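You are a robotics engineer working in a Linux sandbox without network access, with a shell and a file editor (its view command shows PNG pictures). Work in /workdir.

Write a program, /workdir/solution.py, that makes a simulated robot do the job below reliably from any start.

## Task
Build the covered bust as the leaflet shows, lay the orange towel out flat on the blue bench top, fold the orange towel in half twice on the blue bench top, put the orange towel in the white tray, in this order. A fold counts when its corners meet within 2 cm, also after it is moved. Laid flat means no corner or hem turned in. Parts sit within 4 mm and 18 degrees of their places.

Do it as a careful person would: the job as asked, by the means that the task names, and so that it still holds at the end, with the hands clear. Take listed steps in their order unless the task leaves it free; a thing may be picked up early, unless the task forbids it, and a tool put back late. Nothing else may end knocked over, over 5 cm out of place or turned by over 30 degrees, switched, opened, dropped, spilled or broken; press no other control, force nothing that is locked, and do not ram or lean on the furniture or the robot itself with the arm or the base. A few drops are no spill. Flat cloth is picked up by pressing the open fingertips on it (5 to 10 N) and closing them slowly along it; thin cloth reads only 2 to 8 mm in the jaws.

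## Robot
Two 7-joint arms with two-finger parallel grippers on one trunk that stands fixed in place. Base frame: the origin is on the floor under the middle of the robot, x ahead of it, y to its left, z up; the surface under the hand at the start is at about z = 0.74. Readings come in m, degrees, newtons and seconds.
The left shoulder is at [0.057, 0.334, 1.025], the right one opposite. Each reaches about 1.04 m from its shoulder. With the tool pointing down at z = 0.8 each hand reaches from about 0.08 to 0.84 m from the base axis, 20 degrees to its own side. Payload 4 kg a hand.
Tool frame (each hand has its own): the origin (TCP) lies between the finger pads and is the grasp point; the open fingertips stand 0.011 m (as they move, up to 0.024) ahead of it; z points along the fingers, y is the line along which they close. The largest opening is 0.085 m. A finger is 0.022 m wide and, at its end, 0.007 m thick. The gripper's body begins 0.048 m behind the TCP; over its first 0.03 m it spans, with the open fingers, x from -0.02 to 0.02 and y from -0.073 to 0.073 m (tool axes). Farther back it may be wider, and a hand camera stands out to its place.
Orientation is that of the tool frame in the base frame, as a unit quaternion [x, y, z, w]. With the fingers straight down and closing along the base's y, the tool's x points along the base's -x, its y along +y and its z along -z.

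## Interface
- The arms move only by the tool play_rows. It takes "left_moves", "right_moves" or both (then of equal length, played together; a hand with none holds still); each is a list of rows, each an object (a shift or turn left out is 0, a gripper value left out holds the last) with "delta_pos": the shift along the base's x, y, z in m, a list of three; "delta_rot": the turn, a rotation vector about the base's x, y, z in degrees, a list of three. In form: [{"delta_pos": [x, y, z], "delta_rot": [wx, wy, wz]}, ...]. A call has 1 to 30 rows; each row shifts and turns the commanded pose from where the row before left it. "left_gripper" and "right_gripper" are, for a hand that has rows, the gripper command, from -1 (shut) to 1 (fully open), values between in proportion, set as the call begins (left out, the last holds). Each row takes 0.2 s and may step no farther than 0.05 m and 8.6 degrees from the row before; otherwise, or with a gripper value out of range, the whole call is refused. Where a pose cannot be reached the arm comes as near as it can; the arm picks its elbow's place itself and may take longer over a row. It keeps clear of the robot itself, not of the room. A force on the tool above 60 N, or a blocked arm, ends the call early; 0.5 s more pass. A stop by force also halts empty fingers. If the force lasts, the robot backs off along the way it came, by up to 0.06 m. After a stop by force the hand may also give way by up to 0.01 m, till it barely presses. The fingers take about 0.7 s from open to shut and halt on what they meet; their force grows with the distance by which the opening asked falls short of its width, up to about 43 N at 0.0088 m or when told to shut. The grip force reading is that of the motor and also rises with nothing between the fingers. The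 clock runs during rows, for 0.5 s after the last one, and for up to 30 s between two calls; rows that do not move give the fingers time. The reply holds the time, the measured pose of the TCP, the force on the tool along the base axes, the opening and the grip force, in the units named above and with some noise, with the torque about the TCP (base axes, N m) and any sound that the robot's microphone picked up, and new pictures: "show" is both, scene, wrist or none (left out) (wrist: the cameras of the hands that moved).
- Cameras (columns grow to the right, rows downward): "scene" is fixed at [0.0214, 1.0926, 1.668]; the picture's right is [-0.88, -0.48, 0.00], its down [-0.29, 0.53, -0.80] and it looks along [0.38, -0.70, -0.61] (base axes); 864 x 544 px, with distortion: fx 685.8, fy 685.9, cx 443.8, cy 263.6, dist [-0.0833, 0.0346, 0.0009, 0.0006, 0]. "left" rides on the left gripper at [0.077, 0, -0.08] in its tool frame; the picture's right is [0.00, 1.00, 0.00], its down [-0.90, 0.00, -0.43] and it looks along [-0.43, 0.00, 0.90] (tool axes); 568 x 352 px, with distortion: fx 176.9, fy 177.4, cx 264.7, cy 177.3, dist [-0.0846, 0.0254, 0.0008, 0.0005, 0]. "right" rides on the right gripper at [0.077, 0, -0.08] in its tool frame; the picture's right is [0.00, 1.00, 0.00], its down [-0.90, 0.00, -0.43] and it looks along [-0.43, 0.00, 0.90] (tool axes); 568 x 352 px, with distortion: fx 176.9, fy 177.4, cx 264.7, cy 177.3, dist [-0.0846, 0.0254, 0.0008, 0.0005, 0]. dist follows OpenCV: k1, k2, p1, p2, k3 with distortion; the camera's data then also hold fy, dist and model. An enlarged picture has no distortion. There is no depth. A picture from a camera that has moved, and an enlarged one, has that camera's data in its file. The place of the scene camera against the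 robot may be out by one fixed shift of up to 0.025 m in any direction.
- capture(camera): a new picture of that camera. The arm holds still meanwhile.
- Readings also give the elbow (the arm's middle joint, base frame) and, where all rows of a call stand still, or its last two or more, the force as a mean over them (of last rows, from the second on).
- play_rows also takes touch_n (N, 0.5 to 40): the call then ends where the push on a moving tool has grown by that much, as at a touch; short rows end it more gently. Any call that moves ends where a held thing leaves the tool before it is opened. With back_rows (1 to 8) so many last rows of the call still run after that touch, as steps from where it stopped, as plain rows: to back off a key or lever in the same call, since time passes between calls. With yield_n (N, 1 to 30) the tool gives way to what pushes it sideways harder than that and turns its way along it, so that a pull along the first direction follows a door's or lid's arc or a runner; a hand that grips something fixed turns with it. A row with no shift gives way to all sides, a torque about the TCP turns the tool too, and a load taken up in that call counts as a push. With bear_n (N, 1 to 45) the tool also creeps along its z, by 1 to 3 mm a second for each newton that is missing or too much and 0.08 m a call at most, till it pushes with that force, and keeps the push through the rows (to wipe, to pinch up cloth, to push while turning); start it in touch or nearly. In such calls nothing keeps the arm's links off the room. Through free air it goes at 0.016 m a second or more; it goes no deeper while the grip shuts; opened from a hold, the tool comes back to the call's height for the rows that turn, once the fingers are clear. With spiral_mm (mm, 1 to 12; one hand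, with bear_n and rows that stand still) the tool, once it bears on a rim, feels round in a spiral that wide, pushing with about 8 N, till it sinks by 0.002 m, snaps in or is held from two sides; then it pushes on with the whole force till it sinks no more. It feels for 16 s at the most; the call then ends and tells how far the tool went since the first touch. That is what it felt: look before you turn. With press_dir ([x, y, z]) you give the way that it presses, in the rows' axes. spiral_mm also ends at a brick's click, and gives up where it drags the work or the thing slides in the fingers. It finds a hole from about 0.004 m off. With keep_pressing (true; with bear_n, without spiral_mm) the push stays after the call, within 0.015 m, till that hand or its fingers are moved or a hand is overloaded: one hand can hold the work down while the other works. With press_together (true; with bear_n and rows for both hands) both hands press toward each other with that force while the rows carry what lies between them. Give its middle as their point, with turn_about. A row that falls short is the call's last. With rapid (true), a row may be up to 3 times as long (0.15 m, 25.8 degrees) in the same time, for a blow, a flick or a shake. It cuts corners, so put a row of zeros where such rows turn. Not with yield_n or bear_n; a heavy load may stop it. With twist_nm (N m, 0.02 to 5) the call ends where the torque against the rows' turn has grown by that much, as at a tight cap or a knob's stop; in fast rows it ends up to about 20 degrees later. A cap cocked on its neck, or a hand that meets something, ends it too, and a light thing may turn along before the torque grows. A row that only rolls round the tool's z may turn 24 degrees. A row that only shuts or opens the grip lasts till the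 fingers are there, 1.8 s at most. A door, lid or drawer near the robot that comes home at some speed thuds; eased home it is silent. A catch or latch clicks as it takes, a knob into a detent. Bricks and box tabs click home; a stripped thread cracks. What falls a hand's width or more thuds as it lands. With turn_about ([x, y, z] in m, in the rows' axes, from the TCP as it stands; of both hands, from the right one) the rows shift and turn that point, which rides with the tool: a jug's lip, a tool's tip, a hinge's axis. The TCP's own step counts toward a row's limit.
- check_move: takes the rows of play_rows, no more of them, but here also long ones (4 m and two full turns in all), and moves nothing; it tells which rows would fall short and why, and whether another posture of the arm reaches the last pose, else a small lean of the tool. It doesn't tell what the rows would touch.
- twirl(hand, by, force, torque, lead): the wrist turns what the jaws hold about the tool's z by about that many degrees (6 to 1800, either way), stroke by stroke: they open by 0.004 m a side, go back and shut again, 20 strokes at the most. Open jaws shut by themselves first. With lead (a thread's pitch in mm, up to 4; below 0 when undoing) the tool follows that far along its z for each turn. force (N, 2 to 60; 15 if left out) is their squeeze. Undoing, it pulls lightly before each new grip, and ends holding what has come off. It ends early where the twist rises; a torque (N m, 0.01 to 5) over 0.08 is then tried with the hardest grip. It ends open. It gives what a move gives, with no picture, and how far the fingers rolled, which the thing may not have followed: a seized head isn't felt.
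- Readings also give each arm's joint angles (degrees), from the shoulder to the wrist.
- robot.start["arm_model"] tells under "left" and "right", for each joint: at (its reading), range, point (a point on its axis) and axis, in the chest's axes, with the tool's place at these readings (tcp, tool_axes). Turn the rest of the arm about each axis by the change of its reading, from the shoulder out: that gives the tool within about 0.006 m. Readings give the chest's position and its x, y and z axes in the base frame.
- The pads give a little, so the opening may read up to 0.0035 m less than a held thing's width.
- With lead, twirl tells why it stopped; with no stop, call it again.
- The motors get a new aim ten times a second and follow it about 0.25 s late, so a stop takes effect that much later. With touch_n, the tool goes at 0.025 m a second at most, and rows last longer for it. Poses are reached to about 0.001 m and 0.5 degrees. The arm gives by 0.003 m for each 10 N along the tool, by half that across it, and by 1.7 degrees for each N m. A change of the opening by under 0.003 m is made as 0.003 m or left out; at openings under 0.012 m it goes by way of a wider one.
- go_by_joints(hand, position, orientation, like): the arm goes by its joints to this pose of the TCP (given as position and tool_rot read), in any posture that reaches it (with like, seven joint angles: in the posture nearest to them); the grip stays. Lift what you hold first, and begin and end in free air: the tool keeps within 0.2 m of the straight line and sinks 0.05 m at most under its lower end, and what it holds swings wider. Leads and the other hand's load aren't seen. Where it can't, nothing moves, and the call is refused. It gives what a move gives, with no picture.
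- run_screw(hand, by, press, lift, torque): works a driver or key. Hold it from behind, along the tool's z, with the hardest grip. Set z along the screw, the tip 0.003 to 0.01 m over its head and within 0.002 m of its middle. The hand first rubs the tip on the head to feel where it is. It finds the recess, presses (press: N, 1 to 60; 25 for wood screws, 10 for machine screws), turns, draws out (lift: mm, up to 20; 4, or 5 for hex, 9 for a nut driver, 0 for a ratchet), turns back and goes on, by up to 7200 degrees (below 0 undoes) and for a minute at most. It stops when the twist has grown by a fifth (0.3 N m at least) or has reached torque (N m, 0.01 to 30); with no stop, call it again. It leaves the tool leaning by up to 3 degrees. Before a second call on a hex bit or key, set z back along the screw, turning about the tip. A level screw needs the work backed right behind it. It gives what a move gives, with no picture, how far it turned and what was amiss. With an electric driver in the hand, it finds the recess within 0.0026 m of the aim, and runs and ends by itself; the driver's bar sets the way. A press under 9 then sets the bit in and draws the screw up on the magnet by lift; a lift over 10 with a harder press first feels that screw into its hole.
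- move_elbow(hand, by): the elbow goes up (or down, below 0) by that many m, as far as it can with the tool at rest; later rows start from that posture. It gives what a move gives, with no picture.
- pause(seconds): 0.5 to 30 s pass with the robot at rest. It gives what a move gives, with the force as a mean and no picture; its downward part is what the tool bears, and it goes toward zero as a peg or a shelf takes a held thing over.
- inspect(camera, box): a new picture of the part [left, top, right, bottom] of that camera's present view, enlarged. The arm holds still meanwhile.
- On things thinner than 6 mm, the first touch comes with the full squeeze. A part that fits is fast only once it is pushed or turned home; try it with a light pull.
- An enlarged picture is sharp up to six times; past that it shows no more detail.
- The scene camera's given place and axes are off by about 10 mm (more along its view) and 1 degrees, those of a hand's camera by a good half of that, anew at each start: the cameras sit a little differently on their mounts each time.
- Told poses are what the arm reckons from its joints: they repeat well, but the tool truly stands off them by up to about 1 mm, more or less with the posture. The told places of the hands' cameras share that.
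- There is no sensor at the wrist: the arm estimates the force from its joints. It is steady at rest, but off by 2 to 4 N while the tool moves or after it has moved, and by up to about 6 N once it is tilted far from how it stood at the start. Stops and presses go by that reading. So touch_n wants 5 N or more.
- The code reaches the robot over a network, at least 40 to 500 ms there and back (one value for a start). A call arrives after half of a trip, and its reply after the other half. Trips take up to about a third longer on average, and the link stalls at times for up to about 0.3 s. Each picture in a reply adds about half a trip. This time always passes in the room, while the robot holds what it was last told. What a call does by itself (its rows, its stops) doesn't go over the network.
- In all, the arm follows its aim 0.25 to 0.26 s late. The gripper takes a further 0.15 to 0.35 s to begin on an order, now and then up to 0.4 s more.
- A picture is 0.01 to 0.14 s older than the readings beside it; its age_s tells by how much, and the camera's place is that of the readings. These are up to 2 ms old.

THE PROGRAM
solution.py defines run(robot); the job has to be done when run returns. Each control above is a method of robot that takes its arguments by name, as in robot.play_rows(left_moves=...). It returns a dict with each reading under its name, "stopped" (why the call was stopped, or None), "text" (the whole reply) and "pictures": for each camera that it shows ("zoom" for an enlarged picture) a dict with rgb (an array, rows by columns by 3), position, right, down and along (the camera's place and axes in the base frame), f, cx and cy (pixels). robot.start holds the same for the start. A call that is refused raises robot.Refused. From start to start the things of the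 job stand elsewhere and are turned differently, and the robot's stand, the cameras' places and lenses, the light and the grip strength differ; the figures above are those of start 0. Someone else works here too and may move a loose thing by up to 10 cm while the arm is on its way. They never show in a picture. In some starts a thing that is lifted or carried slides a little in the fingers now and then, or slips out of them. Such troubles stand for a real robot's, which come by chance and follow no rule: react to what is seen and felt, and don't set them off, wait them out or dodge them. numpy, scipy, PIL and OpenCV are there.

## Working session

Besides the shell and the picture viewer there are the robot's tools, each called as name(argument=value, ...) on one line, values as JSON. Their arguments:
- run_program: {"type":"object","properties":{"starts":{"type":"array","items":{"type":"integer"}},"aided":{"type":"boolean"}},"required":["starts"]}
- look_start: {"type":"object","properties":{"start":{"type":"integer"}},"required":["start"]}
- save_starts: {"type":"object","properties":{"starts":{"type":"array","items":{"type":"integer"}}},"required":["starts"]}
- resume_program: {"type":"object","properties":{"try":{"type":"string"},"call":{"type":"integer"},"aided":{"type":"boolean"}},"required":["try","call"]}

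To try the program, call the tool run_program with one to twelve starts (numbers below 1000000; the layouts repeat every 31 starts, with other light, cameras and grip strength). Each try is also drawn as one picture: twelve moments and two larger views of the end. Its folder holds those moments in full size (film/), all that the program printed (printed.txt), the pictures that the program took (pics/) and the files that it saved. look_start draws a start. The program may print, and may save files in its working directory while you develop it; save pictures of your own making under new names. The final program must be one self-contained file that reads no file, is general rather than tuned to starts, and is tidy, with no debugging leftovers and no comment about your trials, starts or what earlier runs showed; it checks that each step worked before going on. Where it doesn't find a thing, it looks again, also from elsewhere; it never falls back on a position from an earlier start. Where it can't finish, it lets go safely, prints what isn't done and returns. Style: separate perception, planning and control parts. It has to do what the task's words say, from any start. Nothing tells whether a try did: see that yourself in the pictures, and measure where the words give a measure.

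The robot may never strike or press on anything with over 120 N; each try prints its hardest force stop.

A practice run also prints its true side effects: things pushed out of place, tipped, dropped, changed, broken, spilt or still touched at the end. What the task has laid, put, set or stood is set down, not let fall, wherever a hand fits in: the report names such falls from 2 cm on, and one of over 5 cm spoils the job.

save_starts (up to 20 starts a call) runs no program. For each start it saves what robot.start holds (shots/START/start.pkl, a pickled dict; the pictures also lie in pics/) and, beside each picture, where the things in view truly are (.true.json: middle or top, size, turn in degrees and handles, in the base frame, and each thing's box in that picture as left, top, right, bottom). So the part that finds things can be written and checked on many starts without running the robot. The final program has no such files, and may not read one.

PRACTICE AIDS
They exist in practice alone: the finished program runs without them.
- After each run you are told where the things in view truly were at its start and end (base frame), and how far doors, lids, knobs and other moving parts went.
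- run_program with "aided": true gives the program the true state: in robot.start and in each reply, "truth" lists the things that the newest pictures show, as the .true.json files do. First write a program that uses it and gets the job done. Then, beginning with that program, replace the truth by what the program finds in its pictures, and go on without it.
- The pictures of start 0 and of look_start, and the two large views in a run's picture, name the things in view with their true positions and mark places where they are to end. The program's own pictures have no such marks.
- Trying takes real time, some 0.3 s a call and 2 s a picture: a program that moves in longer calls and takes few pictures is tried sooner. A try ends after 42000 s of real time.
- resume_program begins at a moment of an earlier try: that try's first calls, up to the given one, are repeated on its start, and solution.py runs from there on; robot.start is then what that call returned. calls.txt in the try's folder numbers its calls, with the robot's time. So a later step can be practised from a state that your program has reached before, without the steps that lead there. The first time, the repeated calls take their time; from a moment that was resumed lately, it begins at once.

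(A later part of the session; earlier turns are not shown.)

```bash
cd /workdir && cat src/00_head.py src/10_camera.py src/20_things.py
```

```text
"""Build the covered dog bust, spread and fold the orange towel, and put it in the white tray.

The file has four parts:
  perception  turns the hand cameras' pictures into places and shapes,
  planning    chooses grasps and paths from those,
  control     moves the arms and reads them,
  job         runs the steps in their order and checks each of them.
Lengths are in metres and angles in degrees, in the robot's base frame.
"""
from collections import namedtuple
from functools import cached_property
from itertools import combinations, islice, permutations, product

import cv2
import numpy as np
from scipy.ndimage import maximum_filter1d
from scipy.optimize import least_squares
from scipy.spatial import ConvexHull, cKDTree
from scipy.spatial.transform import Rotation

BENCH_Z = 0.74
SIDE = {"left": 1, "right": -1}
UP = np.array([0.0, 0.0, 1.0])


class Trouble(Exception):
    """A step that cannot be finished."""


def wrap(angle, period=360.0):
    return (angle + period / 2) % period - period / 2


def heading(vector):
    return float(np.degrees(np.arctan2(vector[1], vector[0])))


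def direction(angle):
    return np.array([np.cos(np.radians(angle)), np.sin(np.radians(angle))])


def turned(points, angle):
    """Points (x, y or x, y, z) turned about the vertical."""
    points = np.array(points, float)
    c, s = direction(angle)
    points[..., :2] = points[..., :2] @ np.array([[c, s], [-s, c]])
    return points


def unit(vector):
    return vector / max(np.linalg.norm(vector), 1e-9)


def at_height(xy, height):
    """The point that lies so high over the bench."""
    return np.array([xy[0], xy[1], BENCH_Z + height])


def tool_rotation(attitude):
    """Attitude is (yaw, lean to x, lean to y); all zero has the fingers down, closing along y."""
    yaw, lean_x, lean_y = attitude
    return (Rotation.from_rotvec([lean_y, -lean_x, 0], degrees=True)
            * Rotation.from_euler("z", yaw, degrees=True) * Rotation.from_quat([0, 1, 0, 0]))


def tool_attitude(rotation, near_yaw):
    x, y, z = rotation.apply(UP)
    lean = np.degrees(np.arctan2(np.hypot(x, y), -z)) * unit(np.array([x, y]))
    yaw = heading((Rotation.from_rotvec([-lean[1], lean[0], 0], degrees=True) * rotation).apply([-1, 0, 0]))
    return np.array([near_yaw + wrap(yaw - near_yaw), *lean])


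# ======================================================================================
# Perception: cameras
# ======================================================================================

CAMERA_PLACE = np.array([0.077, 0.0, -0.08])
CAMERA_AXES = np.array([[0.0, -0.903, -0.43], [1.0, 0.0, 0.0], [0.0, -0.43, 0.903]])

# Tests on redness, yellowness and lightness against the bench top.
MATERIALS = {
    "bench": lambda red, yellow, light: (yellow < 0.06) & (red < 0.06),
    "clear": lambda red, yellow, light: (yellow < 0.17) & (red < 0.08),
    "tint": lambda red, yellow, light: (yellow - red > 0.055) & (red < 0.07) & (yellow < 0.22),
    "stone": lambda red, yellow, light: ((yellow - red > 0.105) & (yellow > 0.17) & (red > 0.05) & (red < 0.3)
                                         & (light > -1.0)),
    "black": lambda red, yellow, light: (red > 0.08) & (red < 0.3) & (yellow - red < 0.14) & (light < 0.1),
    "white": lambda red, yellow, light: (red > 0.08) & (red < 0.3) & (yellow - red < 0.14) & (light > 0.4),
    "wood": lambda red, yellow, light: (red > 0.3) & (yellow < 0.9) & (yellow - red < 0.2),
    "brass": lambda red, yellow, light: (yellow > 0.7) & (red < 0.6 * yellow),
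    "orange": lambda red, yellow, light: (red > 0.6) & (yellow > 0.8),
    "cloth": lambda red, yellow, light: (red > 0.43) & (yellow > 0.42),
    "stripe": lambda red, yellow, light: (red <= 0.43) & (yellow > 0.2) & (light > 0.1),
}


def disc(width):
    return cv2.getStructuringElement(cv2.MORPH_ELLIPSE, (width, width))


class View:
    """An enlarged picture of a hand camera, corrected for the camera's seat on its mount and its colour cast."""

    def __init__(self, picture, mount, bench_tone=0.0):
        self.picture, self.bench_tone = picture, bench_tone
        self.rgb = np.ascontiguousarray(picture["rgb"], np.uint8)
        self.f = picture["f"]
        self.middle = np.array([picture["cx"], picture["cy"]])
        told = np.stack([picture["right"], picture["down"], picture["along"]], axis=1)
        self.origin = np.asarray(picture["position"]) + told @ mount[:3]
        self.axes = told @ Rotation.from_rotvec(mount[3:]).as_matrix()

    @cached_property
    def tone(self):
        """Logarithms of red over green, green over blue and brightness, each less the bench's."""
        red, green, blue = np.log(cv2.GaussianBlur(self.rgb.astype(np.float32), (0, 0), 1.2) + 3).transpose(2, 0, 1)
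        return np.dstack([red - green, green - blue, green]) - np.float32(self.bench_tone)

    def shows(self, material, least=5):
        """Mask of the patches of that material that are at least so many pixels wide."""
        mask = MATERIALS[material](*self.tone.transpose(2, 0, 1)).astype(np.uint8)
        return cv2.morphologyEx(mask, cv2.MORPH_OPEN, disc(least))

    def project(self, points):
        local = (np.asarray(points) - self.origin) @ self.axes
        return local[..., :2] / np.maximum(local[..., 2:], 1e-3) * self.f + self.middle

    def rays(self, pixels):
        flat = (np.asarray(pixels) - self.middle) / self.f
        rays = np.concatenate([flat, np.ones_like(flat[..., :1])], axis=-1) @ self.axes.T
        return rays / np.linalg.norm(rays, axis=-1, keepdims=True)

    def pixel_size(self, point):
        return (point - self.origin) @ self.axes[:, 2] / self.f

    def on_level(self, pixels, height=0.0):
        """Where the pixels' rays meet the level so high over the bench."""
        rays = self.rays(pixels)
        return self.origin[:2] + rays[..., :2] * (BENCH_Z + height - self.origin[2]) / rays[..., 2:]


def find_bench_tone(pictures):
    """The commonest tone among the bluer pixels, which is that of the bench top."""
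    tones = np.concatenate([View(picture, np.zeros(6)).tone[::6, ::6].reshape(-1, 3) for picture in pictures])
    blueness = -tones[:, :2].sum(axis=1)
    return np.median(tones[blueness > np.percentile(blueness, 85) - 0.08], axis=0)


def find_specks(rgb):
    """Pixels of the small light marks on a plain surface."""
    plain = cv2.medianBlur(rgb, 21).astype(np.float32)
    window = np.ones((15, 15), np.uint8)
    spread = (cv2.dilate(plain, window) - cv2.erode(plain, window)) / (plain + 15)
    even = spread.max(axis=2) < 0.16
    if not even.any():
        return np.zeros((0, 2))
    lift = (cv2.GaussianBlur(rgb[..., 0].astype(np.float32), (0, 0), 1.0) - plain[..., 0]) / (plain[..., 0] + 15)
    limit = max(0.09, 7 * np.median(np.abs(lift[even])))
    count, labels, stats, _ = cv2.connectedComponentsWithStats((lift > limit).astype(np.uint8))
    specks = []
    for label in range(1, count):
        left, top, width, height, area = stats[label]
        if not 3 <= area <= 200 or max(width, height) > 20:
            continue
        v, u = np.nonzero(labels[top:top + height, left:left + width] == label)
        v, u = v + top, u + left
        if even[v, u].all() and min(u.min(), v.min()) > 0 and u.max() < rgb.shape[1] - 1 and v.max() < rgb.shape[0] - 1:
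            weight = np.maximum(lift[v, u] - 0.4 * lift[v, u].max(), 0)
            specks.append([u @ weight / weight.sum(), v @ weight / weight.sum()])
    return np.reshape(specks, (-1, 2))


def fit_mount(stations):
    """The camera's shift and turn on its mount that make the bench's specks agree from all stations.

    A station is a list of pictures from one pose. Where too few specks agree, the camera is taken to sit as told.
    """
    seen = [[(picture, find_specks(np.ascontiguousarray(picture["rgb"], np.uint8))) for picture in pictures]
            for pictures in stations]
    seen = [station for station in seen if sum(len(specks) for _, specks in station) >= 5]
    couples = [(i, j) for i in range(len(seen)) for j in range(i)]

    def places(mount):
        return [np.concatenate([View(picture, mount).on_level(specks) for picture, specks in station])
                for station in seen]

    def misfit(mount):
        spots = places(mount)
        gaps = np.concatenate([(spots[i][a] - spots[j][b]).ravel() for i, j, a, b in matches])
        return np.r_[gaps / 0.0005, mount[:3] / 0.005, mount[3:] / 0.01]

    mount, matches = np.zeros(6), []
    spots = places(mount)
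    for i, j in couples:
        shifts = spots[i][:, None] - spots[j][None]
        a, b = np.nonzero(np.linalg.norm(shifts, axis=2) < 0.035)
        if len(a):
            agree = np.linalg.norm(shifts[a, b][:, None] - shifts[a, b][None], axis=2) < 0.003
            best = agree[agree.sum(axis=1).argmax()]
            if best.sum() >= 7:
                matches.append((i, j, a[best], b[best]))
    if len(matches) < 3:
        return np.zeros(6)
    for gate in (0.004, 0.003, 0.002):
        mount = least_squares(misfit, mount, loss="cauchy", x_scale=0.001).x
        spots, matches = places(mount), []
        for i, j in couples:
            gaps, nearest = cKDTree(spots[j]).query(spots[i])
            matches.append((i, j, np.nonzero(gaps < gate)[0], nearest[gaps < gate]))
    if sum(len(match[2]) for match in matches) < 40:
        return np.zeros(6)
    return least_squares(misfit, mount, loss="soft_l1", x_scale=0.001).x

# ======================================================================================
# Perception: the bust's parts, the stand and the cover
# ======================================================================================
# A pose is [x, y, yaw]. A part's own frame has its origin at the hole in its foot and x toward the nose.


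def placed(points, pose, level=0.0):
    """Points of a thing's own frame, with the thing at that pose and so high over the bench."""
    return turned(points, pose[2]) + at_height(pose, level)


class Hulls:
    """A solid made of convex pieces, each given by its corners."""

    def __init__(self, *pieces):
        self.balls = np.c_[np.vstack(pieces), np.zeros(sum(map(len, pieces)))]
        self.cuts = np.cumsum([len(piece) for piece in pieces])[:-1]

    def gaps(self, view, pixels, centres):
        """How far the pixels' rays pass outside the solid whose corners stand at these centres."""
        gaps = []
        for piece in np.split(view.project(centres), self.cuts):
            corners = piece[cv2.convexHull(piece.astype(np.float32), returnPoints=False)[:, 0]]
            edges = np.roll(corners, -1, axis=0) - corners
            normals = edges[:, ::-1] * [1, -1] / np.linalg.norm(edges, axis=1, keepdims=True)
            gaps.append((pixels @ normals.T - (corners * normals).sum(axis=1)).max(axis=1))
        return np.min(gaps, axis=0) * view.pixel_size(centres.mean(axis=0))

    def surface(self):
        shares = np.array([(a, b, 20 - a - b) for a in range(21) for b in range(21 - a)]) / 20
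        points = np.vstack([shares @ piece[face] for piece in np.split(self.balls[:, :3], self.cuts)
                            for face in ConvexHull(piece).simplices])
        return points[np.unique(np.round(points / 0.0025), axis=0, return_index=True)[1]]


class Balls:
    """A solid made of overlapping balls, given as x, y, z and radius in millimetres."""

    def __init__(self, balls):
        self.balls = np.array(balls) / 1000

    def gaps(self, view, pixels, centres):
        """How far the pixels' rays pass outside the solid whose balls stand at these centres."""
        offsets = centres - view.origin
        across = (offsets ** 2).sum(axis=1) - (view.rays(pixels) @ offsets.T) ** 2
        return (np.sqrt(np.maximum(across, 0)) - self.balls[:, 3]).min(axis=1)

    def surface(self):
        ways = Rotation.random(150, random_state=0).apply(UP)
        points = (self.balls[:, None, :3] + self.balls[:, None, 3:] * ways).reshape(-1, 3)
        depth = (self.balls[:, 3] - np.linalg.norm(points[:, None] - self.balls[:, :3], axis=2)).max(axis=1)
        return np.maximum(points[depth < 0.0003], [-1, -1, 0])


def block(half, low, high):
    return [[x, y, z] for x in (-half, half) for y in (-half, half) for z in (low, high)]


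def rings(*sizes):
    """Corners of a round solid with these (radius, height) pairs."""
    return np.array([[*(radius * direction(angle)), height] for radius, height in sizes for angle in range(0, 360, 10)])


def mirrored(height, half):
    """Corners of a level section that is alike on both sides, from those of one side in millimetres."""
    return [[x / 1000, side * y / 1000, height] for x, y in half for side in (1, -1)]


# height: of the face that the next thing sits on; period: the turn after which it looks the same (0: any)
Thing = namedtuple("Thing", "name material backdrop solid height period tolerance")
STAND = Thing("stand", "black", "clear", Hulls(rings((0.0668, 0), (0.0668, 0.013))), 0.020, 0, 0.003)
COVER = Thing("cover", "tint", "bench", Hulls(rings((0.059, 0), (0.0625, 0.148))), 0.15, 0, 0.003)
PLINTH = Thing("plinth", "wood", "clear", Hulls(block(0.023, 0, 0.022), block(0.003, 0.022, 0.042)), 0.022, 90, 0.0015)
NECK = Thing("neck", "stone", "clear", Hulls(
    np.vstack([mirrored(0, [(24.7, 0), (20.1, 9.3), (14.3, 17.8), (-6.2, 17.7), (-17.8, 12.6), (-18.7, 0)]),
               mirrored(0.024, [(23.0, 9.3), (7.0, 18.4), (-12.0, 11.0)]),
               mirrored(0.048, [(32.6, 0), (26.4, 8.3), (20.0, 13.8), (12.0, 16.2), (4.0, 14.0), (-4.4, 9.5)])]),
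    np.add(block(0.003, 0.048, 0.064), [0.0137, 0, 0])), 0.048, 360, 0.0016)
HEAD = Thing("head", "stone", "clear", Balls([
    [0.6, -2.5, 17.1, 16.4], [8.6, 0.5, 12.8, 18.6], [44.1, 0.1, 11.1, 10.3], [-2.9, -12.0, 39.3, 7.8],
    [-3.8, 11.2, 47.2, 6.7], [30.4, 0.1, 12.3, 12.0], [-4.9, -11.2, 53.4, 5.1], [-2.4, 11.5, 36.0, 8.0],
    [-0.4, 2.9, 14.9, 15.7], [-5.7, 11.3, 59.0, 4.1], [14.4, -0.6, 18.3, 16.1], [-2.1, -11.3, 31.9, 8.4],
    [-0.9, -0.1, 13.8, 17.9], [53.4, 0.1, 15.8, 5.0], [5.2, 12.2, 6.8, 8.0], [5.7, -10.7, 8.2, 9.3],
    [4.3, -0.8, 30.5, 6.7], [38.5, -1.0, 9.0, 10.0], [39.2, 0.1, 13.0, 10.0], [-2.5, 12.1, 29.0, 7.9],
    [-5.5, -11.5, 60.6, 2.7], [-4.0, -12.0, 46.8, 6.6], [14.6, -7.4, 8.3, 9.6], [-1.3, -0.1, 11.7, 17.5],
    [-5.0, 3.1, 3.0, 9.9], [23.6, -0.2, 14.1, 12.9]]), 0.065, 360, 0.0013)
PARTS = (PLINTH, NECK, HEAD)


def mask_of(view, thing, least=5):
    mask = view.shows(thing.material, least)
    if thing.name in ("plinth", "neck"):
        mask = mask | view.shows("brass", 3)
    return cv2.morphologyEx(mask, cv2.MORPH_CLOSE, disc(5))


def contours_of(mask):
    return cv2.findContours(mask, cv2.RETR_EXTERNAL, cv2.CHAIN_APPROX_NONE)[0]


def outlines(view, thing, share=0.3):
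    """For each patch of the thing's material: its contour, and the part of it that borders on the bench."""
    by_bench = cv2.dilate(view.shows(thing.backdrop), disc(11))
    by_bench[[0, -1]] = by_bench[:, [0, -1]] = 0
    for contour in contours_of(mask_of(view, thing)):
        free = by_bench[contour[:, 0, 1], contour[:, 0, 0]] > 0
        if free.sum() > 60 and free.mean() > share:
            yield contour, contour[free, 0][::1 + free.sum() // 150].astype(float)


def fit_pose(view, pixels, thing, guess, level):
    """The pose near the guess at which the thing's outline passes through the pixels, and how far off it is."""
    def gaps(pose):
        return thing.solid.gaps(view, pixels, placed(thing.solid.balls[:, :3], pose, level))

    scale = np.array([0.001, 0.001, 3.0 if thing.period else 0.0])
    fit = least_squares(lambda step: gaps(guess + step * scale) / 0.001, np.zeros(3), loss="soft_l1", max_nfev=25)
    return guess + fit.x * scale, float(np.percentile(np.abs(fit.fun), 75)) * 0.001


def silhouette(view, thing, pose, level=0.0, margin=0.0):
    """Mask, at a third of the view's size, of where the thing would show, less that margin."""
    rows, columns = np.mgrid[:view.rgb.shape[0]:3, :view.rgb.shape[1]:3]
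    pixels = np.c_[columns.ravel(), rows.ravel()].astype(float)
    return thing.solid.gaps(view, pixels, placed(thing.solid.balls[:, :3], pose, level)).reshape(rows.shape) < -margin


def gone(view, thing, pose, level=0.0):
    """Whether bare bench shows where the thing should be."""
    inside = silhouette(view, thing, pose, level, 0.003)
    bare = view.shows("bench", 9)[::3, ::3] & (view.tone[::3, ::3, 2] > -0.6)
    debug(f'bare {thing.name} {(bare & inside).sum() / max(inside.sum(), 1):.2f}')
    return (bare & inside).sum() > 0.2 * inside.sum()


def sightings(view, thing, level):
    """Each pose at which the view shows the thing standing upright, with a weight for how well."""
    middle = thing.solid.balls[:, :3].mean(axis=0)
    breadth = np.ptp(thing.solid.balls[:, 1]) + 2 * np.median(thing.solid.balls[:, 3])
    for contour, pixels in outlines(view, thing):
        spot = view.on_level(contour[:, 0].mean(axis=0), level + middle[2])
        size = np.sqrt(cv2.contourArea(contour)) * view.pixel_size(at_height(spot, level + middle[2]))
        if not 0.5 < size / breadth < 2.5:
            continue
        guesses = [np.r_[spot - turned(middle, yaw)[:2], yaw] for yaw in range(0, max(thing.period, 1), 45)]
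        pose, misfit = min((fit_pose(view, pixels, thing, guess, level) for guess in guesses), key=lambda fit: fit[1])
        inside = silhouette(view, thing, pose, level)
        patch = cv2.fillPoly(np.zeros(view.rgb.shape[:2], np.uint8), [contour if thing.period else cv2.convexHull(contour)], 1)
        overlap = (inside & patch[::3, ::3]).sum() / max((inside | patch[::3, ::3]).sum(), 1)
        if misfit < thing.tolerance and overlap > 0.72:
            yield pose, overlap ** 4 * len(pixels) / len(contour) ** 0.5 / (misfit + 0.0003)


def find(views, thing, level=0.0, taken=()):
    """The pose of the upright thing that the views best agree on, or None. Other things stand at the taken poses."""
    seen = [(pose, weight) for view in views for pose, weight in sightings(view, thing, level)
            if all(np.linalg.norm(pose[:2] - other[:2]) > 0.03 for other in taken)]
    if not seen:
        return None
    poses, weights = np.array([pose for pose, _ in seen]), np.array([weight for _, weight in seen])
    close = np.linalg.norm(poses[:, None, :2] - poses[None, :, :2], axis=2) < 0.015
    return poses[np.argmax(close @ weights + weights)]


def find_fallen(views, thing, spot):
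    """Rotation and shift of a part that lies about there in any way, from views of several sides; or None."""
    balls, sights, rays = thing.solid.balls, [], []
    for view in views:
        aim = tuple(view.project(at_height(spot, 0.02)))
        contour = max(contours_of(mask_of(view, thing, 11)), key=lambda c: cv2.pointPolygonTest(c, aim, True), default=None)
        if contour is not None and 0.025 < np.sqrt(cv2.contourArea(contour)) * view.pixel_size(at_height(spot, 0)) < 0.075:
            sights.append((view, contour[::1 + len(contour) // 60, 0].astype(float)))
            rays.append(view.rays(contour[:, 0].mean(axis=0)))
    if len(sights) < 3:
        return None
    across = [np.eye(3) - np.outer(ray, ray) for ray in rays]
    centre = np.linalg.solve(sum(across), sum(a @ view.origin for a, (view, _) in zip(across, sights)))
    middle = np.median(thing.solid.surface(), axis=0)

    def gaps(state):
        centres = Rotation.from_rotvec(state[:3]).apply(balls[:, :3] - middle) + centre + 0.03 * state[3:]
        return np.concatenate([thing.solid.gaps(view, pixels, centres) for view, pixels in sights]) / 0.001

    guesses = np.c_[Rotation.random(700, random_state=0).as_rotvec(), np.zeros((700, 3))]
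    guesses = sorted(guesses, key=lambda guess: np.abs(gaps(guess)).mean())[:20]
    fit = min((least_squares(gaps, guess, loss="soft_l1", max_nfev=25) for guess in guesses), key=lambda fit: fit.cost)
    if np.percentile(np.abs(fit.fun), 75) * 0.001 > 1.3 * thing.tolerance:
        return None
    rotation = Rotation.from_rotvec(fit.x[:3])
    return rotation, centre + 0.03 * fit.x[3:] - rotation.apply(middle)


def nose_heading(view, stand):
    """The heading of the stand's lettering, which runs from near its middle toward the nose; None if hidden."""
    parts = cv2.dilate(view.shows("stone", 11) | view.shows("wood", 11), disc(9))
    spots = view.on_level(np.argwhere((view.tone[..., 2] > 0.55) & (parts == 0))[:, ::-1], STAND.height) - stand[:2]
    spots = spots[np.abs(np.linalg.norm(spots, axis=1) - 0.036) < 0.02]
    if len(spots) < 30:
        return None
    spots = spots[np.linalg.norm(spots - np.median(spots, axis=0), axis=1) < 0.026]
    spread, axes = np.linalg.eigh(np.cov(spots.T))
    if not (spread[0] < 0.004 ** 2 and spread[1] > 0.008 ** 2):
        return None
    return heading(axes[:, 1] * np.sign(axes[:, 1] @ spots.mean(axis=0)))


def find_peg(view, near, height):
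    """The middle of the brass peg's top that stands about there and so high, or None."""
    pixels = np.argwhere(view.shows("brass", 3))[:, ::-1]
    spots = view.on_level(pixels, height)
    close = np.linalg.norm(spots - near[:2], axis=1) < 0.009
    if close.sum() < 20:
        return None
    light = view.tone[pixels[close, 1], pixels[close, 0], 2]
    return spots[close][light > np.percentile(light, 90) - 0.35].mean(axis=0)
```

```bash
cd /workdir && cat src/25_bench.py src/30_cloth.py src/40_plan.py
```

```text
# ======================================================================================
# Perception: the plan of the bench
# ======================================================================================

TRAY_HALF = np.array([0.133, 0.108])  # of its floor


class Grid:
    """A raster over the bench; rows run along x and columns along y."""

    def __init__(self, low, high, cell):
        self.low, self.cell = np.array(low, float), cell
        self.shape = tuple(np.round((np.array(high) - self.low) / cell).astype(int))

    def spots(self, mask):
        return self.low + np.argwhere(mask) * self.cell

    def outline(self, contour):
        return self.low + contour.reshape(-1, 2)[:, ::-1] * self.cell

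    def sample(self, image, spots):
        cells = np.clip(np.round((np.asarray(spots) - self.low) / self.cell).astype(int), 0, np.array(self.shape) - 1)
        return image[cells[..., 0], cells[..., 1]]

    def disc(self, width):
        return disc(int(width / self.cell) | 1)

    def draw(self, view, image, height=0.0):
        """What the view's image shows on the level so high over the bench."""
        basis = np.c_[[0, self.cell, 0], [self.cell, 0, 0], at_height(self.low, height) - view.origin]
        matrix = np.array([[view.f, 0, view.middle[0]], [0, view.f, view.middle[1]], [0, 0, 1]]) @ view.axes.T @ basis
        drawn = cv2.warpPerspective(image, matrix, self.shape[::-1], flags=cv2.WARP_INVERSE_MAP | cv2.INTER_NEAREST)
        rows, columns = np.ogrid[:self.shape[0], :self.shape[1]]
        drawn[matrix[2, 0] * columns + matrix[2, 1] * rows + matrix[2, 2] < 0.02] = 0
        return drawn

    def share(self, views, material, height=0.0):
        """For each cell, the share of the views that take it in and show that material there."""
        seen = sum(self.draw(view, np.ones(view.rgb.shape[:2], np.uint8), height) for view in views)
        return sum(self.draw(view, view.shows(material), height) for view in views) / np.maximum(seen, 1)


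class BenchPlan:
    """Where the bench top, the tray, the leaflet and the towel are."""

    def __init__(self, views):
        self.views = views
        self.grid = grid = Grid((0.15, -0.95), (1.25, 0.95), 0.005)
        bare = cv2.morphologyEx((grid.share(views, "clear") > 0.15).astype(np.uint8), cv2.MORPH_OPEN, disc(5))
        if not bare.any():
            raise Trouble("the bench top was not found")
        self.top = cv2.fillPoly(np.zeros_like(bare), [cv2.convexHull(max(contours_of(bare), key=cv2.contourArea))], 1)
        self.towel = self.top & (grid.share(views, "orange", 0.01) > 0.5)
        self.tray, self.in_tray = None, np.zeros_like(bare)
        self.find_tray(views)
        covered = self.top & (1 - bare) & (grid.share(views, "white", 0.015) > 0.3)
        covered = cv2.morphologyEx(covered, cv2.MORPH_CLOSE, grid.disc(0.02))
        self.leaflet = np.zeros_like(bare)
        for contour in contours_of(cv2.morphologyEx(covered & (1 - self.in_tray), cv2.MORPH_OPEN, grid.disc(0.015))):
            if cv2.contourArea(contour) * grid.cell ** 2 > 0.008:
                cv2.fillPoly(self.leaflet, [contour], 1)

    def find_tray(self, views, height=0.015):
        """Take the tray's pose, with x along its long side, from these views. False if they do not show it."""
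        grid = self.grid
        pale = grid.share(views, "white", height) + grid.share(views, "stone", height) > 0.6
        solid = cv2.morphologyEx(self.top & pale & (grid.share(views, "clear") < 0.15), cv2.MORPH_CLOSE, grid.disc(0.01))
        solid = cv2.morphologyEx(cv2.drawContours(solid, contours_of(solid), -1, 1, cv2.FILLED), cv2.MORPH_OPEN, grid.disc(0.08))
        for contour in contours_of(solid):
            middle, sides, angle = cv2.minAreaRect(grid.outline(contour).astype(np.float32))
            if np.abs(np.sort(sides) - [0.23, 0.28]).max() < 0.04 and cv2.contourArea(contour) * grid.cell ** 2 > 0.05:
                self.tray = np.r_[middle, wrap(angle + 90 * (sides[0] < sides[1]), 180)]
                self.in_tray = cv2.dilate(cv2.fillPoly(np.zeros_like(solid), [contour], 1), grid.disc(0.03))
                return True
        return False

    def columns(self):
        """The leaflet and the tray's rim as obstacles. The leaflet leans back from its foot."""
        rim = [self.grid.outline(contour[::4]) for contour in contours_of(self.leaflet)]
        columns = [[*spot, 0.012, BENCH_Z + 0.27] for spots in rim for spot in spots]
        if self.tray is not None:
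            corners = placed(np.array([[1, 1, 0], [-1, 1, 0], [-1, -1, 0], [1, -1, 0]]) * np.r_[TRAY_HALF + 0.004, 0], self.tray)
            spots = np.linspace(corners, np.roll(corners, 1, axis=0), 20, endpoint=False).reshape(-1, 3)
            columns += [[*spot[:2], 0.005, BENCH_Z + 0.03] for spot in spots]
        return np.reshape(columns, (-1, 4))

    def tray_holds(self, spots):
        return bool((np.abs(turned(spots - self.tray[:2], -self.tray[2])) < TRAY_HALF + 0.006).all())

    def room(self, spots):
        """How far the spots are from the bench's edge and from the towel."""
        free = self.top & (1 - self.towel)
        return self.grid.sample(cv2.distanceTransform(free, cv2.DIST_L2, 5), spots) * self.grid.cell

    def patches(self, material):
        """The middles of the small patches of that material on the bench."""
        mask = cv2.erode(self.top, disc(5)) & (self.grid.share(self.views, material, 0.015) > 0.5)
        mask &= 1 - (self.in_tray | cv2.dilate(self.leaflet, disc(3)))
        return [self.grid.outline(contour).mean(axis=0) for contour in contours_of(cv2.morphologyEx(mask, cv2.MORPH_OPEN, disc(3)))
                if 0.0003 < cv2.contourArea(contour) * self.grid.cell ** 2 < 0.005]


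# ======================================================================================
# Perception: the towel
# ======================================================================================

TOWEL_WIDTH, TOWEL_LENGTH = 0.274, 0.375  # the stripes run beside the short hems
# hems: the directions of the two edges that leave the tip; striped: which of them has the stripes beside it;
# score: how much it looks like one of the towel's own corners rather than the end of a fold
Corner = namedtuple("Corner", "tip hems striped score")
Box = namedtuple("Box", "corners axes sides")  # corners: near left, near right, far right, far left


class Cloth:
    """The towel's outline and stripes, as a view from above shows them."""

    def __init__(self, view, near, height=0.002):
        self.grid = grid = Grid(near[:2] - 0.35, near[:2] + 0.35, 0.001)
        orange, stripes = (grid.draw(view, view.shows(material, 1), height) for material in ("cloth", "stripe"))
        body = cv2.morphologyEx(orange, cv2.MORPH_OPEN, grid.disc(0.008))
        near_body = cv2.dilate(cv2.morphologyEx(body, cv2.MORPH_CLOSE, grid.disc(0.045)), grid.disc(0.01))
        patches = contours_of(cv2.medianBlur(cv2.morphologyEx((orange | stripes) & near_body, cv2.MORPH_CLOSE, disc(5)), 3))
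        patch = max(patches, key=cv2.contourArea, default=np.zeros((1, 1, 2), np.int32))
        self.mask = cv2.fillPoly(np.zeros_like(orange), [patch], 1)
        self.stripes = self.mask & stripes
        self.outline = grid.outline(patch)
        self.area = self.mask.sum() * grid.cell ** 2
        self.middle = grid.spots(self.mask).mean(axis=0)
        in_sight = cv2.erode(grid.draw(view, np.ones(view.rgb.shape[:2], np.uint8), height), disc(9), borderValue=0)
        self.whole = bool(grid.sample(in_sight, self.outline).all())

    def edge(self, index, way, start, end):
        """The outline's points between those distances from one of its points, going that way round."""
        points = self.outline[(index + way * np.arange(int(2 * end / self.grid.cell))) % len(self.outline)]
        far = np.maximum.accumulate(np.linalg.norm(points - points[0], axis=1))
        return points[(far >= min(start, far[-1])) & (far <= end)]

    @cached_property
    def corners(self):
        """The points of the outline, the likest to one of the towel's own corners first."""
        ahead, behind = (np.roll(self.outline, steps, axis=0) for steps in (-18, 18))
        bulge = np.linalg.norm((ahead + behind) / 2 - self.outline, axis=1) * self.grid.sample(self.mask, (ahead + behind) / 2)
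        peaks = np.nonzero((bulge > 0.007) & (bulge == maximum_filter1d(bulge, 31, mode="wrap")))[0]
        peaks = peaks[np.diff(peaks, prepend=-9) > 8]
        return sorted(map(self.corner_at, peaks), key=lambda corner: -corner.score)

    def corner_at(self, index):
        tip = self.outline[index]
        edges = [self.edge(index, way, 0.004, 0.026) for way in (1, -1)]
        hems = np.array([unit(edge[len(edge) // 2:].mean(axis=0) - edge[:len(edge) // 2 + 1].mean(axis=0)) for edge in edges])
        bend = np.degrees(np.arccos(np.clip(hems[0] @ hems[1], -1, 1)))
        blunt = 0.0
        if 30 < bend < 150:
            reach = np.linalg.solve(np.c_[hems[0], -hems[1]], edges[1].mean(axis=0) - edges[0].mean(axis=0))[0]
            blunt = np.linalg.norm(edges[0].mean(axis=0) + reach * hems[0] - tip)

        def striped(along, inside):
            spots = np.array(list(product(np.linspace(*along, 12), np.linspace(*inside, 12))))
            return [self.grid.sample(self.stripes, tip + spots @ order).mean() for order in (hems, hems[::-1])]

        crossing = striped((0.022, 0.05), (0.004, 0.022))
        score = (np.exp(-((bend - 90) / 35) ** 2 - (blunt / 0.008) ** 2) * min(max(crossing) / 0.35 + 0.05, 1)
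                 * (1 - min(crossing)) ** 2 * (1 - striped((0.002, 0.018), (0.002, 0.018))[0]) ** 4)
        return Corner(tip, hems, int(np.argmin(crossing)), float(score))

    def hem_from(self, corner, hem):
        """The outline from the corner on for as long as it runs smoothly, and so still is that hem."""
        index = np.linalg.norm(self.outline - corner.tip, axis=1).argmin()
        points = self.edge(index, 1 - 2 * hem, 0, TOWEL_WIDTH)[::6]
        ways = np.array([heading(b - a) for a, b in zip(points, points[3:])]) - heading(corner.hems[hem])
        kinks = (np.abs(wrap(ways[3:] - ways[:-3])) > 28) | (np.abs(wrap(ways[3:])) > 45)
        return points[:np.argmax(np.r_[kinks, True]) + 4]

    @cached_property
    def box(self):
        """The least rectangle round the outline, with its axes (about along x and y) and its sides along them."""
        middle, _, angle = cv2.minAreaRect(self.outline.astype(np.float32))
        axes = turned(np.eye(2), wrap(angle, 90))
        sides = np.ptp(self.outline @ axes.T, axis=0)
        return Box(middle + np.array([[-1, 1], [-1, -1], [1, -1], [1, 1]]) * sides / 2 @ axes, axes, sides)

    def shortfall(self, side):
        """How far the outline stays inside that side of its box (near, right, far, left), along the side."""
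        return cKDTree(self.outline).query(np.linspace(*self.box.corners[[side, (side + 1) % 4]], 25))[0]

    def nearest_inside(self, spot, inset):
        """The point nearest to the spot that lies so far inside the outline."""
        spots = self.grid.spots(cv2.distanceTransform(self.mask, cv2.DIST_L2, 5) * self.grid.cell >= inset)
        return spots[np.linalg.norm(spots - spot, axis=1).argmin()]

    @cached_property
    def quadrilateral(self):
        """The four corners in which the outline's straightened sides meet, and how far the outline is off them."""
        corners = self.box.corners
        for _ in range(3):
            gaps = np.array([distance_to_segment(self.outline, a, b) for a, b in zip(corners, np.roll(corners, -1, axis=0))])
            sides = [self.outline[gaps.argmin(axis=0) == side].astype(np.float32) for side in range(4)]
            if min(map(len, sides)) < 20:
                return corners, np.inf
            lines = [cv2.fitLine(side, cv2.DIST_L1, 0, 1e-4, 1e-4).reshape(2, 2) for side in sides]
            corners = np.array([a[1] + a[0] * np.linalg.lstsq(np.c_[a[0], -b[0]], b[1] - a[1], rcond=None)[0][0]
                                for a, b in zip(lines[-1:] + lines[:-1], lines)])
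        return corners, max(gaps.min(axis=0).max(), cKDTree(self.outline).query(corners)[0].max())

    def measures(self, depth, breadth, slack, misfit):
        """Whether the outline is a rectangle of that size along x and y."""
        corners, off = self.quadrilateral
        sides = np.linalg.norm(corners - np.roll(corners, 1, axis=0), axis=1)
        return self.whole and off < misfit and np.abs(sides - [depth, breadth] * 2).max() < slack

    def lies_flat(self):
        return self.measures(TOWEL_WIDTH, TOWEL_LENGTH, 0.007, 0.007)

    def lies_open(self):
        """Whether the towel lies across the bench with no more than a hem or a corner turned in."""
        return self.area > 0.84 * TOWEL_WIDTH * TOWEL_LENGTH and np.abs(self.box.sides - [TOWEL_WIDTH, TOWEL_LENGTH]).max() < 0.05

    def lies_halved(self):
        return self.measures(TOWEL_WIDTH / 2, TOWEL_LENGTH, 0.009, 0.009)

    def lies_quartered(self):
        return any(self.measures(*sides, 0.016, 0.011) for sides in permutations((TOWEL_WIDTH / 2, TOWEL_LENGTH / 2)))

    def still_at(self, view, spot):
        """Whether a later view shows the towel round that spot as this one did."""
        spots = spot + np.array(list(product(np.linspace(-0.035, 0.035, 15), repeat=2)))
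        orange, bare = (self.grid.sample(self.grid.draw(view, mask, 0.004), spots)
                        for mask in (view.shows("cloth"), view.shows("bench") & (view.tone[..., 2] > -0.6)))
        changed = np.where(self.grid.sample(self.mask, spots), bare, orange)
        return changed.mean() < 0.2


def distance_to_segment(points, start, end):
    shares = np.clip((points - start) @ (end - start) / max((end - start) @ (end - start), 1e-12), 0, 1)
    return np.linalg.norm(points - start - shares[:, None] * (end - start), axis=1)


# ======================================================================================
# Planning: reach, clearance, viewpoints and routes
# ======================================================================================
# A waypoint is (position, attitude). Obstacles are upright columns, rows of [x, y, radius, top].

SHOULDER = {"left": np.array([0.058, 0.334, 1.025]), "right": np.array([0.058, -0.334, 1.025])}
UPPER_ARM, FOREARM, WRIST_TO_TOOL = 0.421, 0.314, 0.3095
FINGERTIP = 0.022


def unwound(hand, position, attitude):
    """The same attitude, with its yaw taken from the one turn that the wrist can roll through."""
    middle = heading(position - SHOULDER[hand]) + SIDE[hand] * 170
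    return np.r_[middle + wrap(attitude[0] - middle), attitude[1:]]


def reachable(hand, position, attitude):
    """Whether the waypoint suits the arm's length and the wrist's bend and roll, with the elbow up."""
    along = tool_rotation(attitude).apply(UP)
    wrist = position - along * WRIST_TO_TOOL - SHOULDER[hand]
    span, outward = np.linalg.norm(wrist), unit(wrist)
    if not 0.27 < span < 0.728:
        return False
    ahead = (span ** 2 + FOREARM ** 2 - UPPER_ARM ** 2) / (2 * span * FOREARM)
    forearm = ahead * outward - np.sqrt(1 - ahead ** 2) * unit(UP - outward[2] * outward)
    roll = SIDE[hand] * (attitude[0] - heading(position - SHOULDER[hand]))
    return forearm @ along > -0.36 and 15 < roll < 310


def leaned_to_reach(hand, position, attitude):
    """The waypoint, with the fingers leaned away from the shoulder as far as the arm's length asks."""
    outward = np.r_[0, unit((position - SHOULDER[hand])[:2])]
    leans = [attitude + lean * outward for lean in range(0, 60, 3)]
    return position, next((lean for lean in leans if reachable(hand, position, lean)), attitude)


def hand_balls(opening):
    """The hand, as balls [x, y, z, radius] in the tool frame."""
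    half = opening / 2
    side = np.array([[0, half + 0.002, 0.008, 0.012], [0, half + 0.005, -0.015, 0.012],
                     [0, half + 0.018, -0.035, 0.018], [0, 0.052, -0.06, 0.022],
                     [0.082, 0.008, -0.09, 0.026], [0.055, 0.02, -0.165, 0.03]])
    trunk = [[0, 0, -0.085, 0.04], [0, 0, -0.13, 0.045], [0, 0, -0.18, 0.048], [0, 0, -0.24, 0.05], [0, 0, -0.31, 0.055]]
    return np.vstack([side, side * [1, -1, 1, 1], trunk])


def columns_of(thing, pose, level=0.0):
    """Columns that enclose a thing."""
    balls = thing.solid.balls
    centres = placed(balls[:, :3], pose, level)
    if thing is HEAD:
        return np.c_[centres[:, :2], balls[:, 3], centres[:, 2] + balls[:, 3]]
    if thing is NECK:
        return np.c_[placed([[-0.002, 0, 0], [0.014, 0, 0]], pose)[:, :2], [0.02, 0.019], BENCH_Z + level + np.array([0.048, 0.064])]
    body = [*pose[:2], np.linalg.norm(balls[:, :2], axis=1).max() + 0.002, centres[:, 2].max()]
    return np.array([body, [*pose[:2], 0.014 if thing is COVER else 0.004, body[3] + 0.022]])


def clearance(waypoint, balls, columns):
    """The least gap between the obstacles and these balls of the tool frame."""
    centres = waypoint[0] + tool_rotation(waypoint[1]).apply(balls[:, :3])
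    beside = np.linalg.norm(centres[:, None, :2] - columns[:, :2], axis=2) - columns[:, 2]
    above = centres[:, None, 2] - columns[:, 3]
    return (np.hypot(np.maximum(beside, 0), np.maximum(above, 0)) - balls[:, 3:]).min(initial=1.0)


def route(hand, start, goal, balls, columns):
    """Waypoints up, across and down to the goal, at the least height that clears the obstacles."""
    shares = np.linspace(0, 1, 2 + int(np.linalg.norm((goal[0] - start[0])[:2]) / 0.02 + abs(goal[1] - start[1])[0] / 15))
    needed = min(0.015, *(clearance(end, balls, columns) - 0.002 for end in (start, goal)))
    for height in np.arange(max(start[0][2], goal[0][2]), 1.15, 0.015):
        path = [leaned_to_reach(hand, np.r_[(start[0] + share * (goal[0] - start[0]))[:2], height],
                                start[1] + share * (goal[1] - start[1])) for share in shares]
        if min(clearance(waypoint, balls, columns) for waypoint in path) >= needed:
            break
    return [path[0], path[len(path) // 2], path[-1], goal]


def viewpoint(target, attitude, distance, lean=0.0):
    """The waypoint from which the hand's camera sees the target at that distance, so far off the tool's axis."""
    sight = np.array([-np.sin(np.radians(lean)), 0, np.cos(np.radians(lean))])
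    attitude = np.r_[attitude, 0.0, 0.0][:3]
    return target - tool_rotation(attitude).apply(CAMERA_PLACE + sight * distance), attitude


def best_viewpoint(hand, target, offset, near_yaw, columns):
    """A waypoint that puts the camera about at that offset from the target, with a clear sight of it."""
    options = []
    for yaw in SIDE[hand] * np.arange(30, 300, 15):
        for lean, back in product(range(0, 50, 10), (0, 0.04, 0.08, 0.14, 0.2)):
            outward = unit((target - SHOULDER[hand])[:2])
            attitude = np.r_[yaw, lean * outward]
            camera = target + offset - np.r_[back * outward, 0]
            x, y, z = tool_rotation(attitude).inv().apply(target - camera)
            askew = max(abs(np.degrees(np.arctan2(-x, z)) - 10) - 12, 0) + max(abs(np.degrees(np.arctan2(y, z))) - 15, 0)
            options.append((abs(yaw - near_yaw) / 10 + lean / 5 + 2 * askew + 400 * back,
                            camera - tool_rotation(attitude).apply(CAMERA_PLACE), attitude))
    for _, position, attitude in sorted(options, key=lambda option: option[0]):
        if reachable(hand, position, attitude) and clearance((position, attitude), hand_balls(0.085), columns) > 0.015:
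            return position, attitude
    return None


# ======================================================================================
# Planning: grasps of the bust's parts and the cover
# ======================================================================================

STAND_PEG = -0.0218
# point: of the tool, in the thing's frame; seat: where the thing's origin ends, along the stand's nose and up;
# peg: the height of the peg or step that it goes over
Hold = namedtuple("Hold", "point width opening turns seat peg")
HOLDS = {
    PLINTH: Hold([0, 0, 0.026], 0.046, 0.066, range(0, 360, 90), (STAND_PEG, 0.020), 0.014),
    NECK: Hold([0.0062, 0, 0.034], 0.0372, 0.058, (0, 180), (STAND_PEG, 0.042), 0.020),
    HEAD: Hold([0.005, 0, 0.030], 0.040, 0.060, (0, 180), (STAND_PEG + 0.0137, 0.090), 0.016),
    COVER: Hold([0, 0, 0.174], 0.027, 0.060, range(0, 360, 15), (0, 0.014), 0.006),
}


def seat_pose(thing, stand):
    along, level = HOLDS[thing].seat
    return np.r_[stand[:2] + along * direction(stand[2]), stand[2]], level


def hand_on(hand, thing, grasp, pose, level=0.0):
    """The waypoint of a hand that has that grasp (an attitude in the thing's frame) of a thing at that pose."""
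    position = placed(HOLDS[thing].point, pose, level)
    return position, unwound(hand, position, np.r_[grasp[0] + pose[2], turned(grasp[1:], pose[2])])


def choose_grasp(hand, thing, pose, goal, level, rise, columns):
    """The grasp with which the hand is best clear and within reach where it takes the thing and where it sets it.

    Returns the grasp, the goal with the yaw that suits it, and the gap that is left.
    """
    balls, best = hand_balls(HOLDS[thing].opening), (-np.inf, None, None, -1.0)
    goal_yaws = {360: [0], 90: [0, 90, 180, 270], 0: range(0, 360, 30)}[thing.period]
    for turn, pitch, roll in product(HOLDS[thing].turns, (0, 12, -12, 24, -24), (0, 6, -6) if thing.period else (0,)):
        grasp = np.r_[turn, turned([pitch, roll], turn)]
        taking = hand_on(hand, thing, grasp, pose)
        if not reachable(hand, taking[0] + 0.03 * UP, taking[1]):
            continue
        gap_taking = clearance(taking, balls, columns)
        for extra in goal_yaws:
            setting = hand_on(hand, thing, grasp, goal + [0, 0, extra], level)
            if reachable(hand, setting[0] + rise * UP, setting[1]):
                gap = min(gap_taking, clearance(setting, balls, columns))
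                score = 1000 * min(gap, 0.02) - abs(pitch) / 6 - abs(roll) - abs(setting[1][0] - taking[1][0]) / 100
                if score > best[0]:
                    best = score, grasp, goal + [0, 0, extra], gap
    return best[1:]


def probe_offsets():
    """Offsets (along and across the fingers' width) at which to feel for a peg, the likeliest first."""
    offsets = 0.0022 * np.array([(i + j / 2, 0.866 * j) for i in range(-5, 6) for j in range(-3, 4)])
    odds = np.linalg.norm(offsets / [0.007, 0.005], axis=1)
    return offsets[np.argsort(odds)][:np.sum(odds < 1)]


def free_spots(plan, columns):
    """Spots in front of the left arm with room round them, the roomiest first."""
    spots = np.array(list(product(np.arange(0.4, 0.68, 0.03), np.arange(0.0, 0.62, 0.03))))
    gaps = (np.linalg.norm(spots[:, None] - columns[:, :2], axis=2) - columns[:, 2]).min(axis=1, initial=1.0)
    return spots[np.argsort(-np.minimum(gaps, plan.room(spots) + 0.03))]


def grasps_of_fallen(points):
    """Firm grasps (waypoint, width, flaw) with level jaws of a thing with these points on its surface."""
    middle, grasps = points.mean(axis=0), []
    pads = np.array(list(product(np.arange(-0.04, 0.041, 0.005), np.arange(-0.05, 0.03, 0.005))))
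    for yaw, pitch in product(range(0, 180, 10), range(-60, 61, 12)):
        attitude = np.r_[yaw, pitch * direction(yaw)]
        tool = tool_rotation(attitude)
        local = tool.inv().apply(points - middle)
        beside, ahead = (local[:, ::2] - pads[:, None]).transpose(2, 0, 1)
        outside = np.maximum(np.abs(beside) - 0.011, ahead - FINGERTIP)
        for pad, edge, depth in zip(pads, outside, ahead):
            firm, loose = local[edge < -0.002], local[edge < 0.003]
            if len(firm) < 12 or depth.min() < -0.04:
                continue
            touches = [np.average(firm, axis=0, weights=np.exp(side * firm[:, 1] / 0.0007)) for side in (1, -1)]
            width = np.ptp(firm[:, 1])
            slope, skew = np.ptp(loose[:, 1]) - width, np.linalg.norm((touches[0] - touches[1])[::2])
            if 0.006 < width < 0.064 and slope < 0.004 and skew < 0.002 + 0.2 * width:
                centre = np.mean(touches, axis=0)
                position = middle + tool.apply([pad[0], centre[1], pad[1]])
                flaw = 2 * slope + skew + 0.15 * np.linalg.norm(centre)
                grasps += [((position, attitude + [turn, 0, 0]), width, flaw) for turn in (0, 180)]
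    return sorted(grasps, key=lambda grasp: grasp[2])


def over_bench(waypoint, opening):
    """Whether fingertips, knuckles and camera stay above the bench."""
    tips = [[x, side * (opening / 2 + 0.007), FINGERTIP + 0.002, 0.001] for x in (-0.011, 0.011) for side in (1, -1)]
    balls = np.vstack([tips, hand_balls(opening) + [0, 0, 0, 0.002]])
    balls = balls[(balls[:, 2] > FINGERTIP) | (balls[:, 2] < -0.02)]
    return (waypoint[0][2] + tool_rotation(waypoint[1]).apply(balls[:, :3])[:, 2] - balls[:, 3]).min() > BENCH_Z


def righting_moves(hand, thing, rotation, shift, spot, columns):
    """Moves (taking, setting, width) that stand a fallen part up on the spot, or else lay it there the handy way round."""
    def handy(waypoint, opening):
        return (over_bench(waypoint, opening) and reachable(hand, waypoint[0] + 0.06 * UP, waypoint[1])
                and np.linalg.norm(waypoint[1][1:]) < 65 and clearance(waypoint, hand_balls(opening), columns) > 0.004)

    surface = thing.solid.surface()
    grasps = [((position, unwound(hand, position, attitude)), width)
              for (position, attitude), width, _ in grasps_of_fallen(rotation.apply(surface) + shift)]
    grasps = [(taking, width) for taking, width in grasps if handy(taking, width + 0.018)]
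    turn = heading(SHOULDER[hand][:2] - spot) - heading(rotation.apply(UP))
    upright = [(Rotation.from_euler("z", yaw, degrees=True), BENCH_Z) for yaw in range(0, 360, 30)]
    lying = [(Rotation.from_euler("z", turn, degrees=True) * rotation, BENCH_Z - rotation.apply(surface)[:, 2].min())]
    for goals in (upright, lying):
        for taking, width in grasps:
            settings = []
            for goal, height in goals:
                change = goal * rotation.inv()
                position = change.apply(taking[0] - shift) + np.r_[spot, height]
                attitude = unwound(hand, position, tool_attitude(change * tool_rotation(taking[1]), 0))
                if np.linalg.norm(attitude[1:]) > 65:
                    break
                if handy((position, attitude), width + 0.018):
                    settings.append((position, attitude))
            if settings:
                yield taking, min(settings, key=lambda end: np.linalg.norm((end[1] - taking[1]) * [0.3, 1, 1])), width
```

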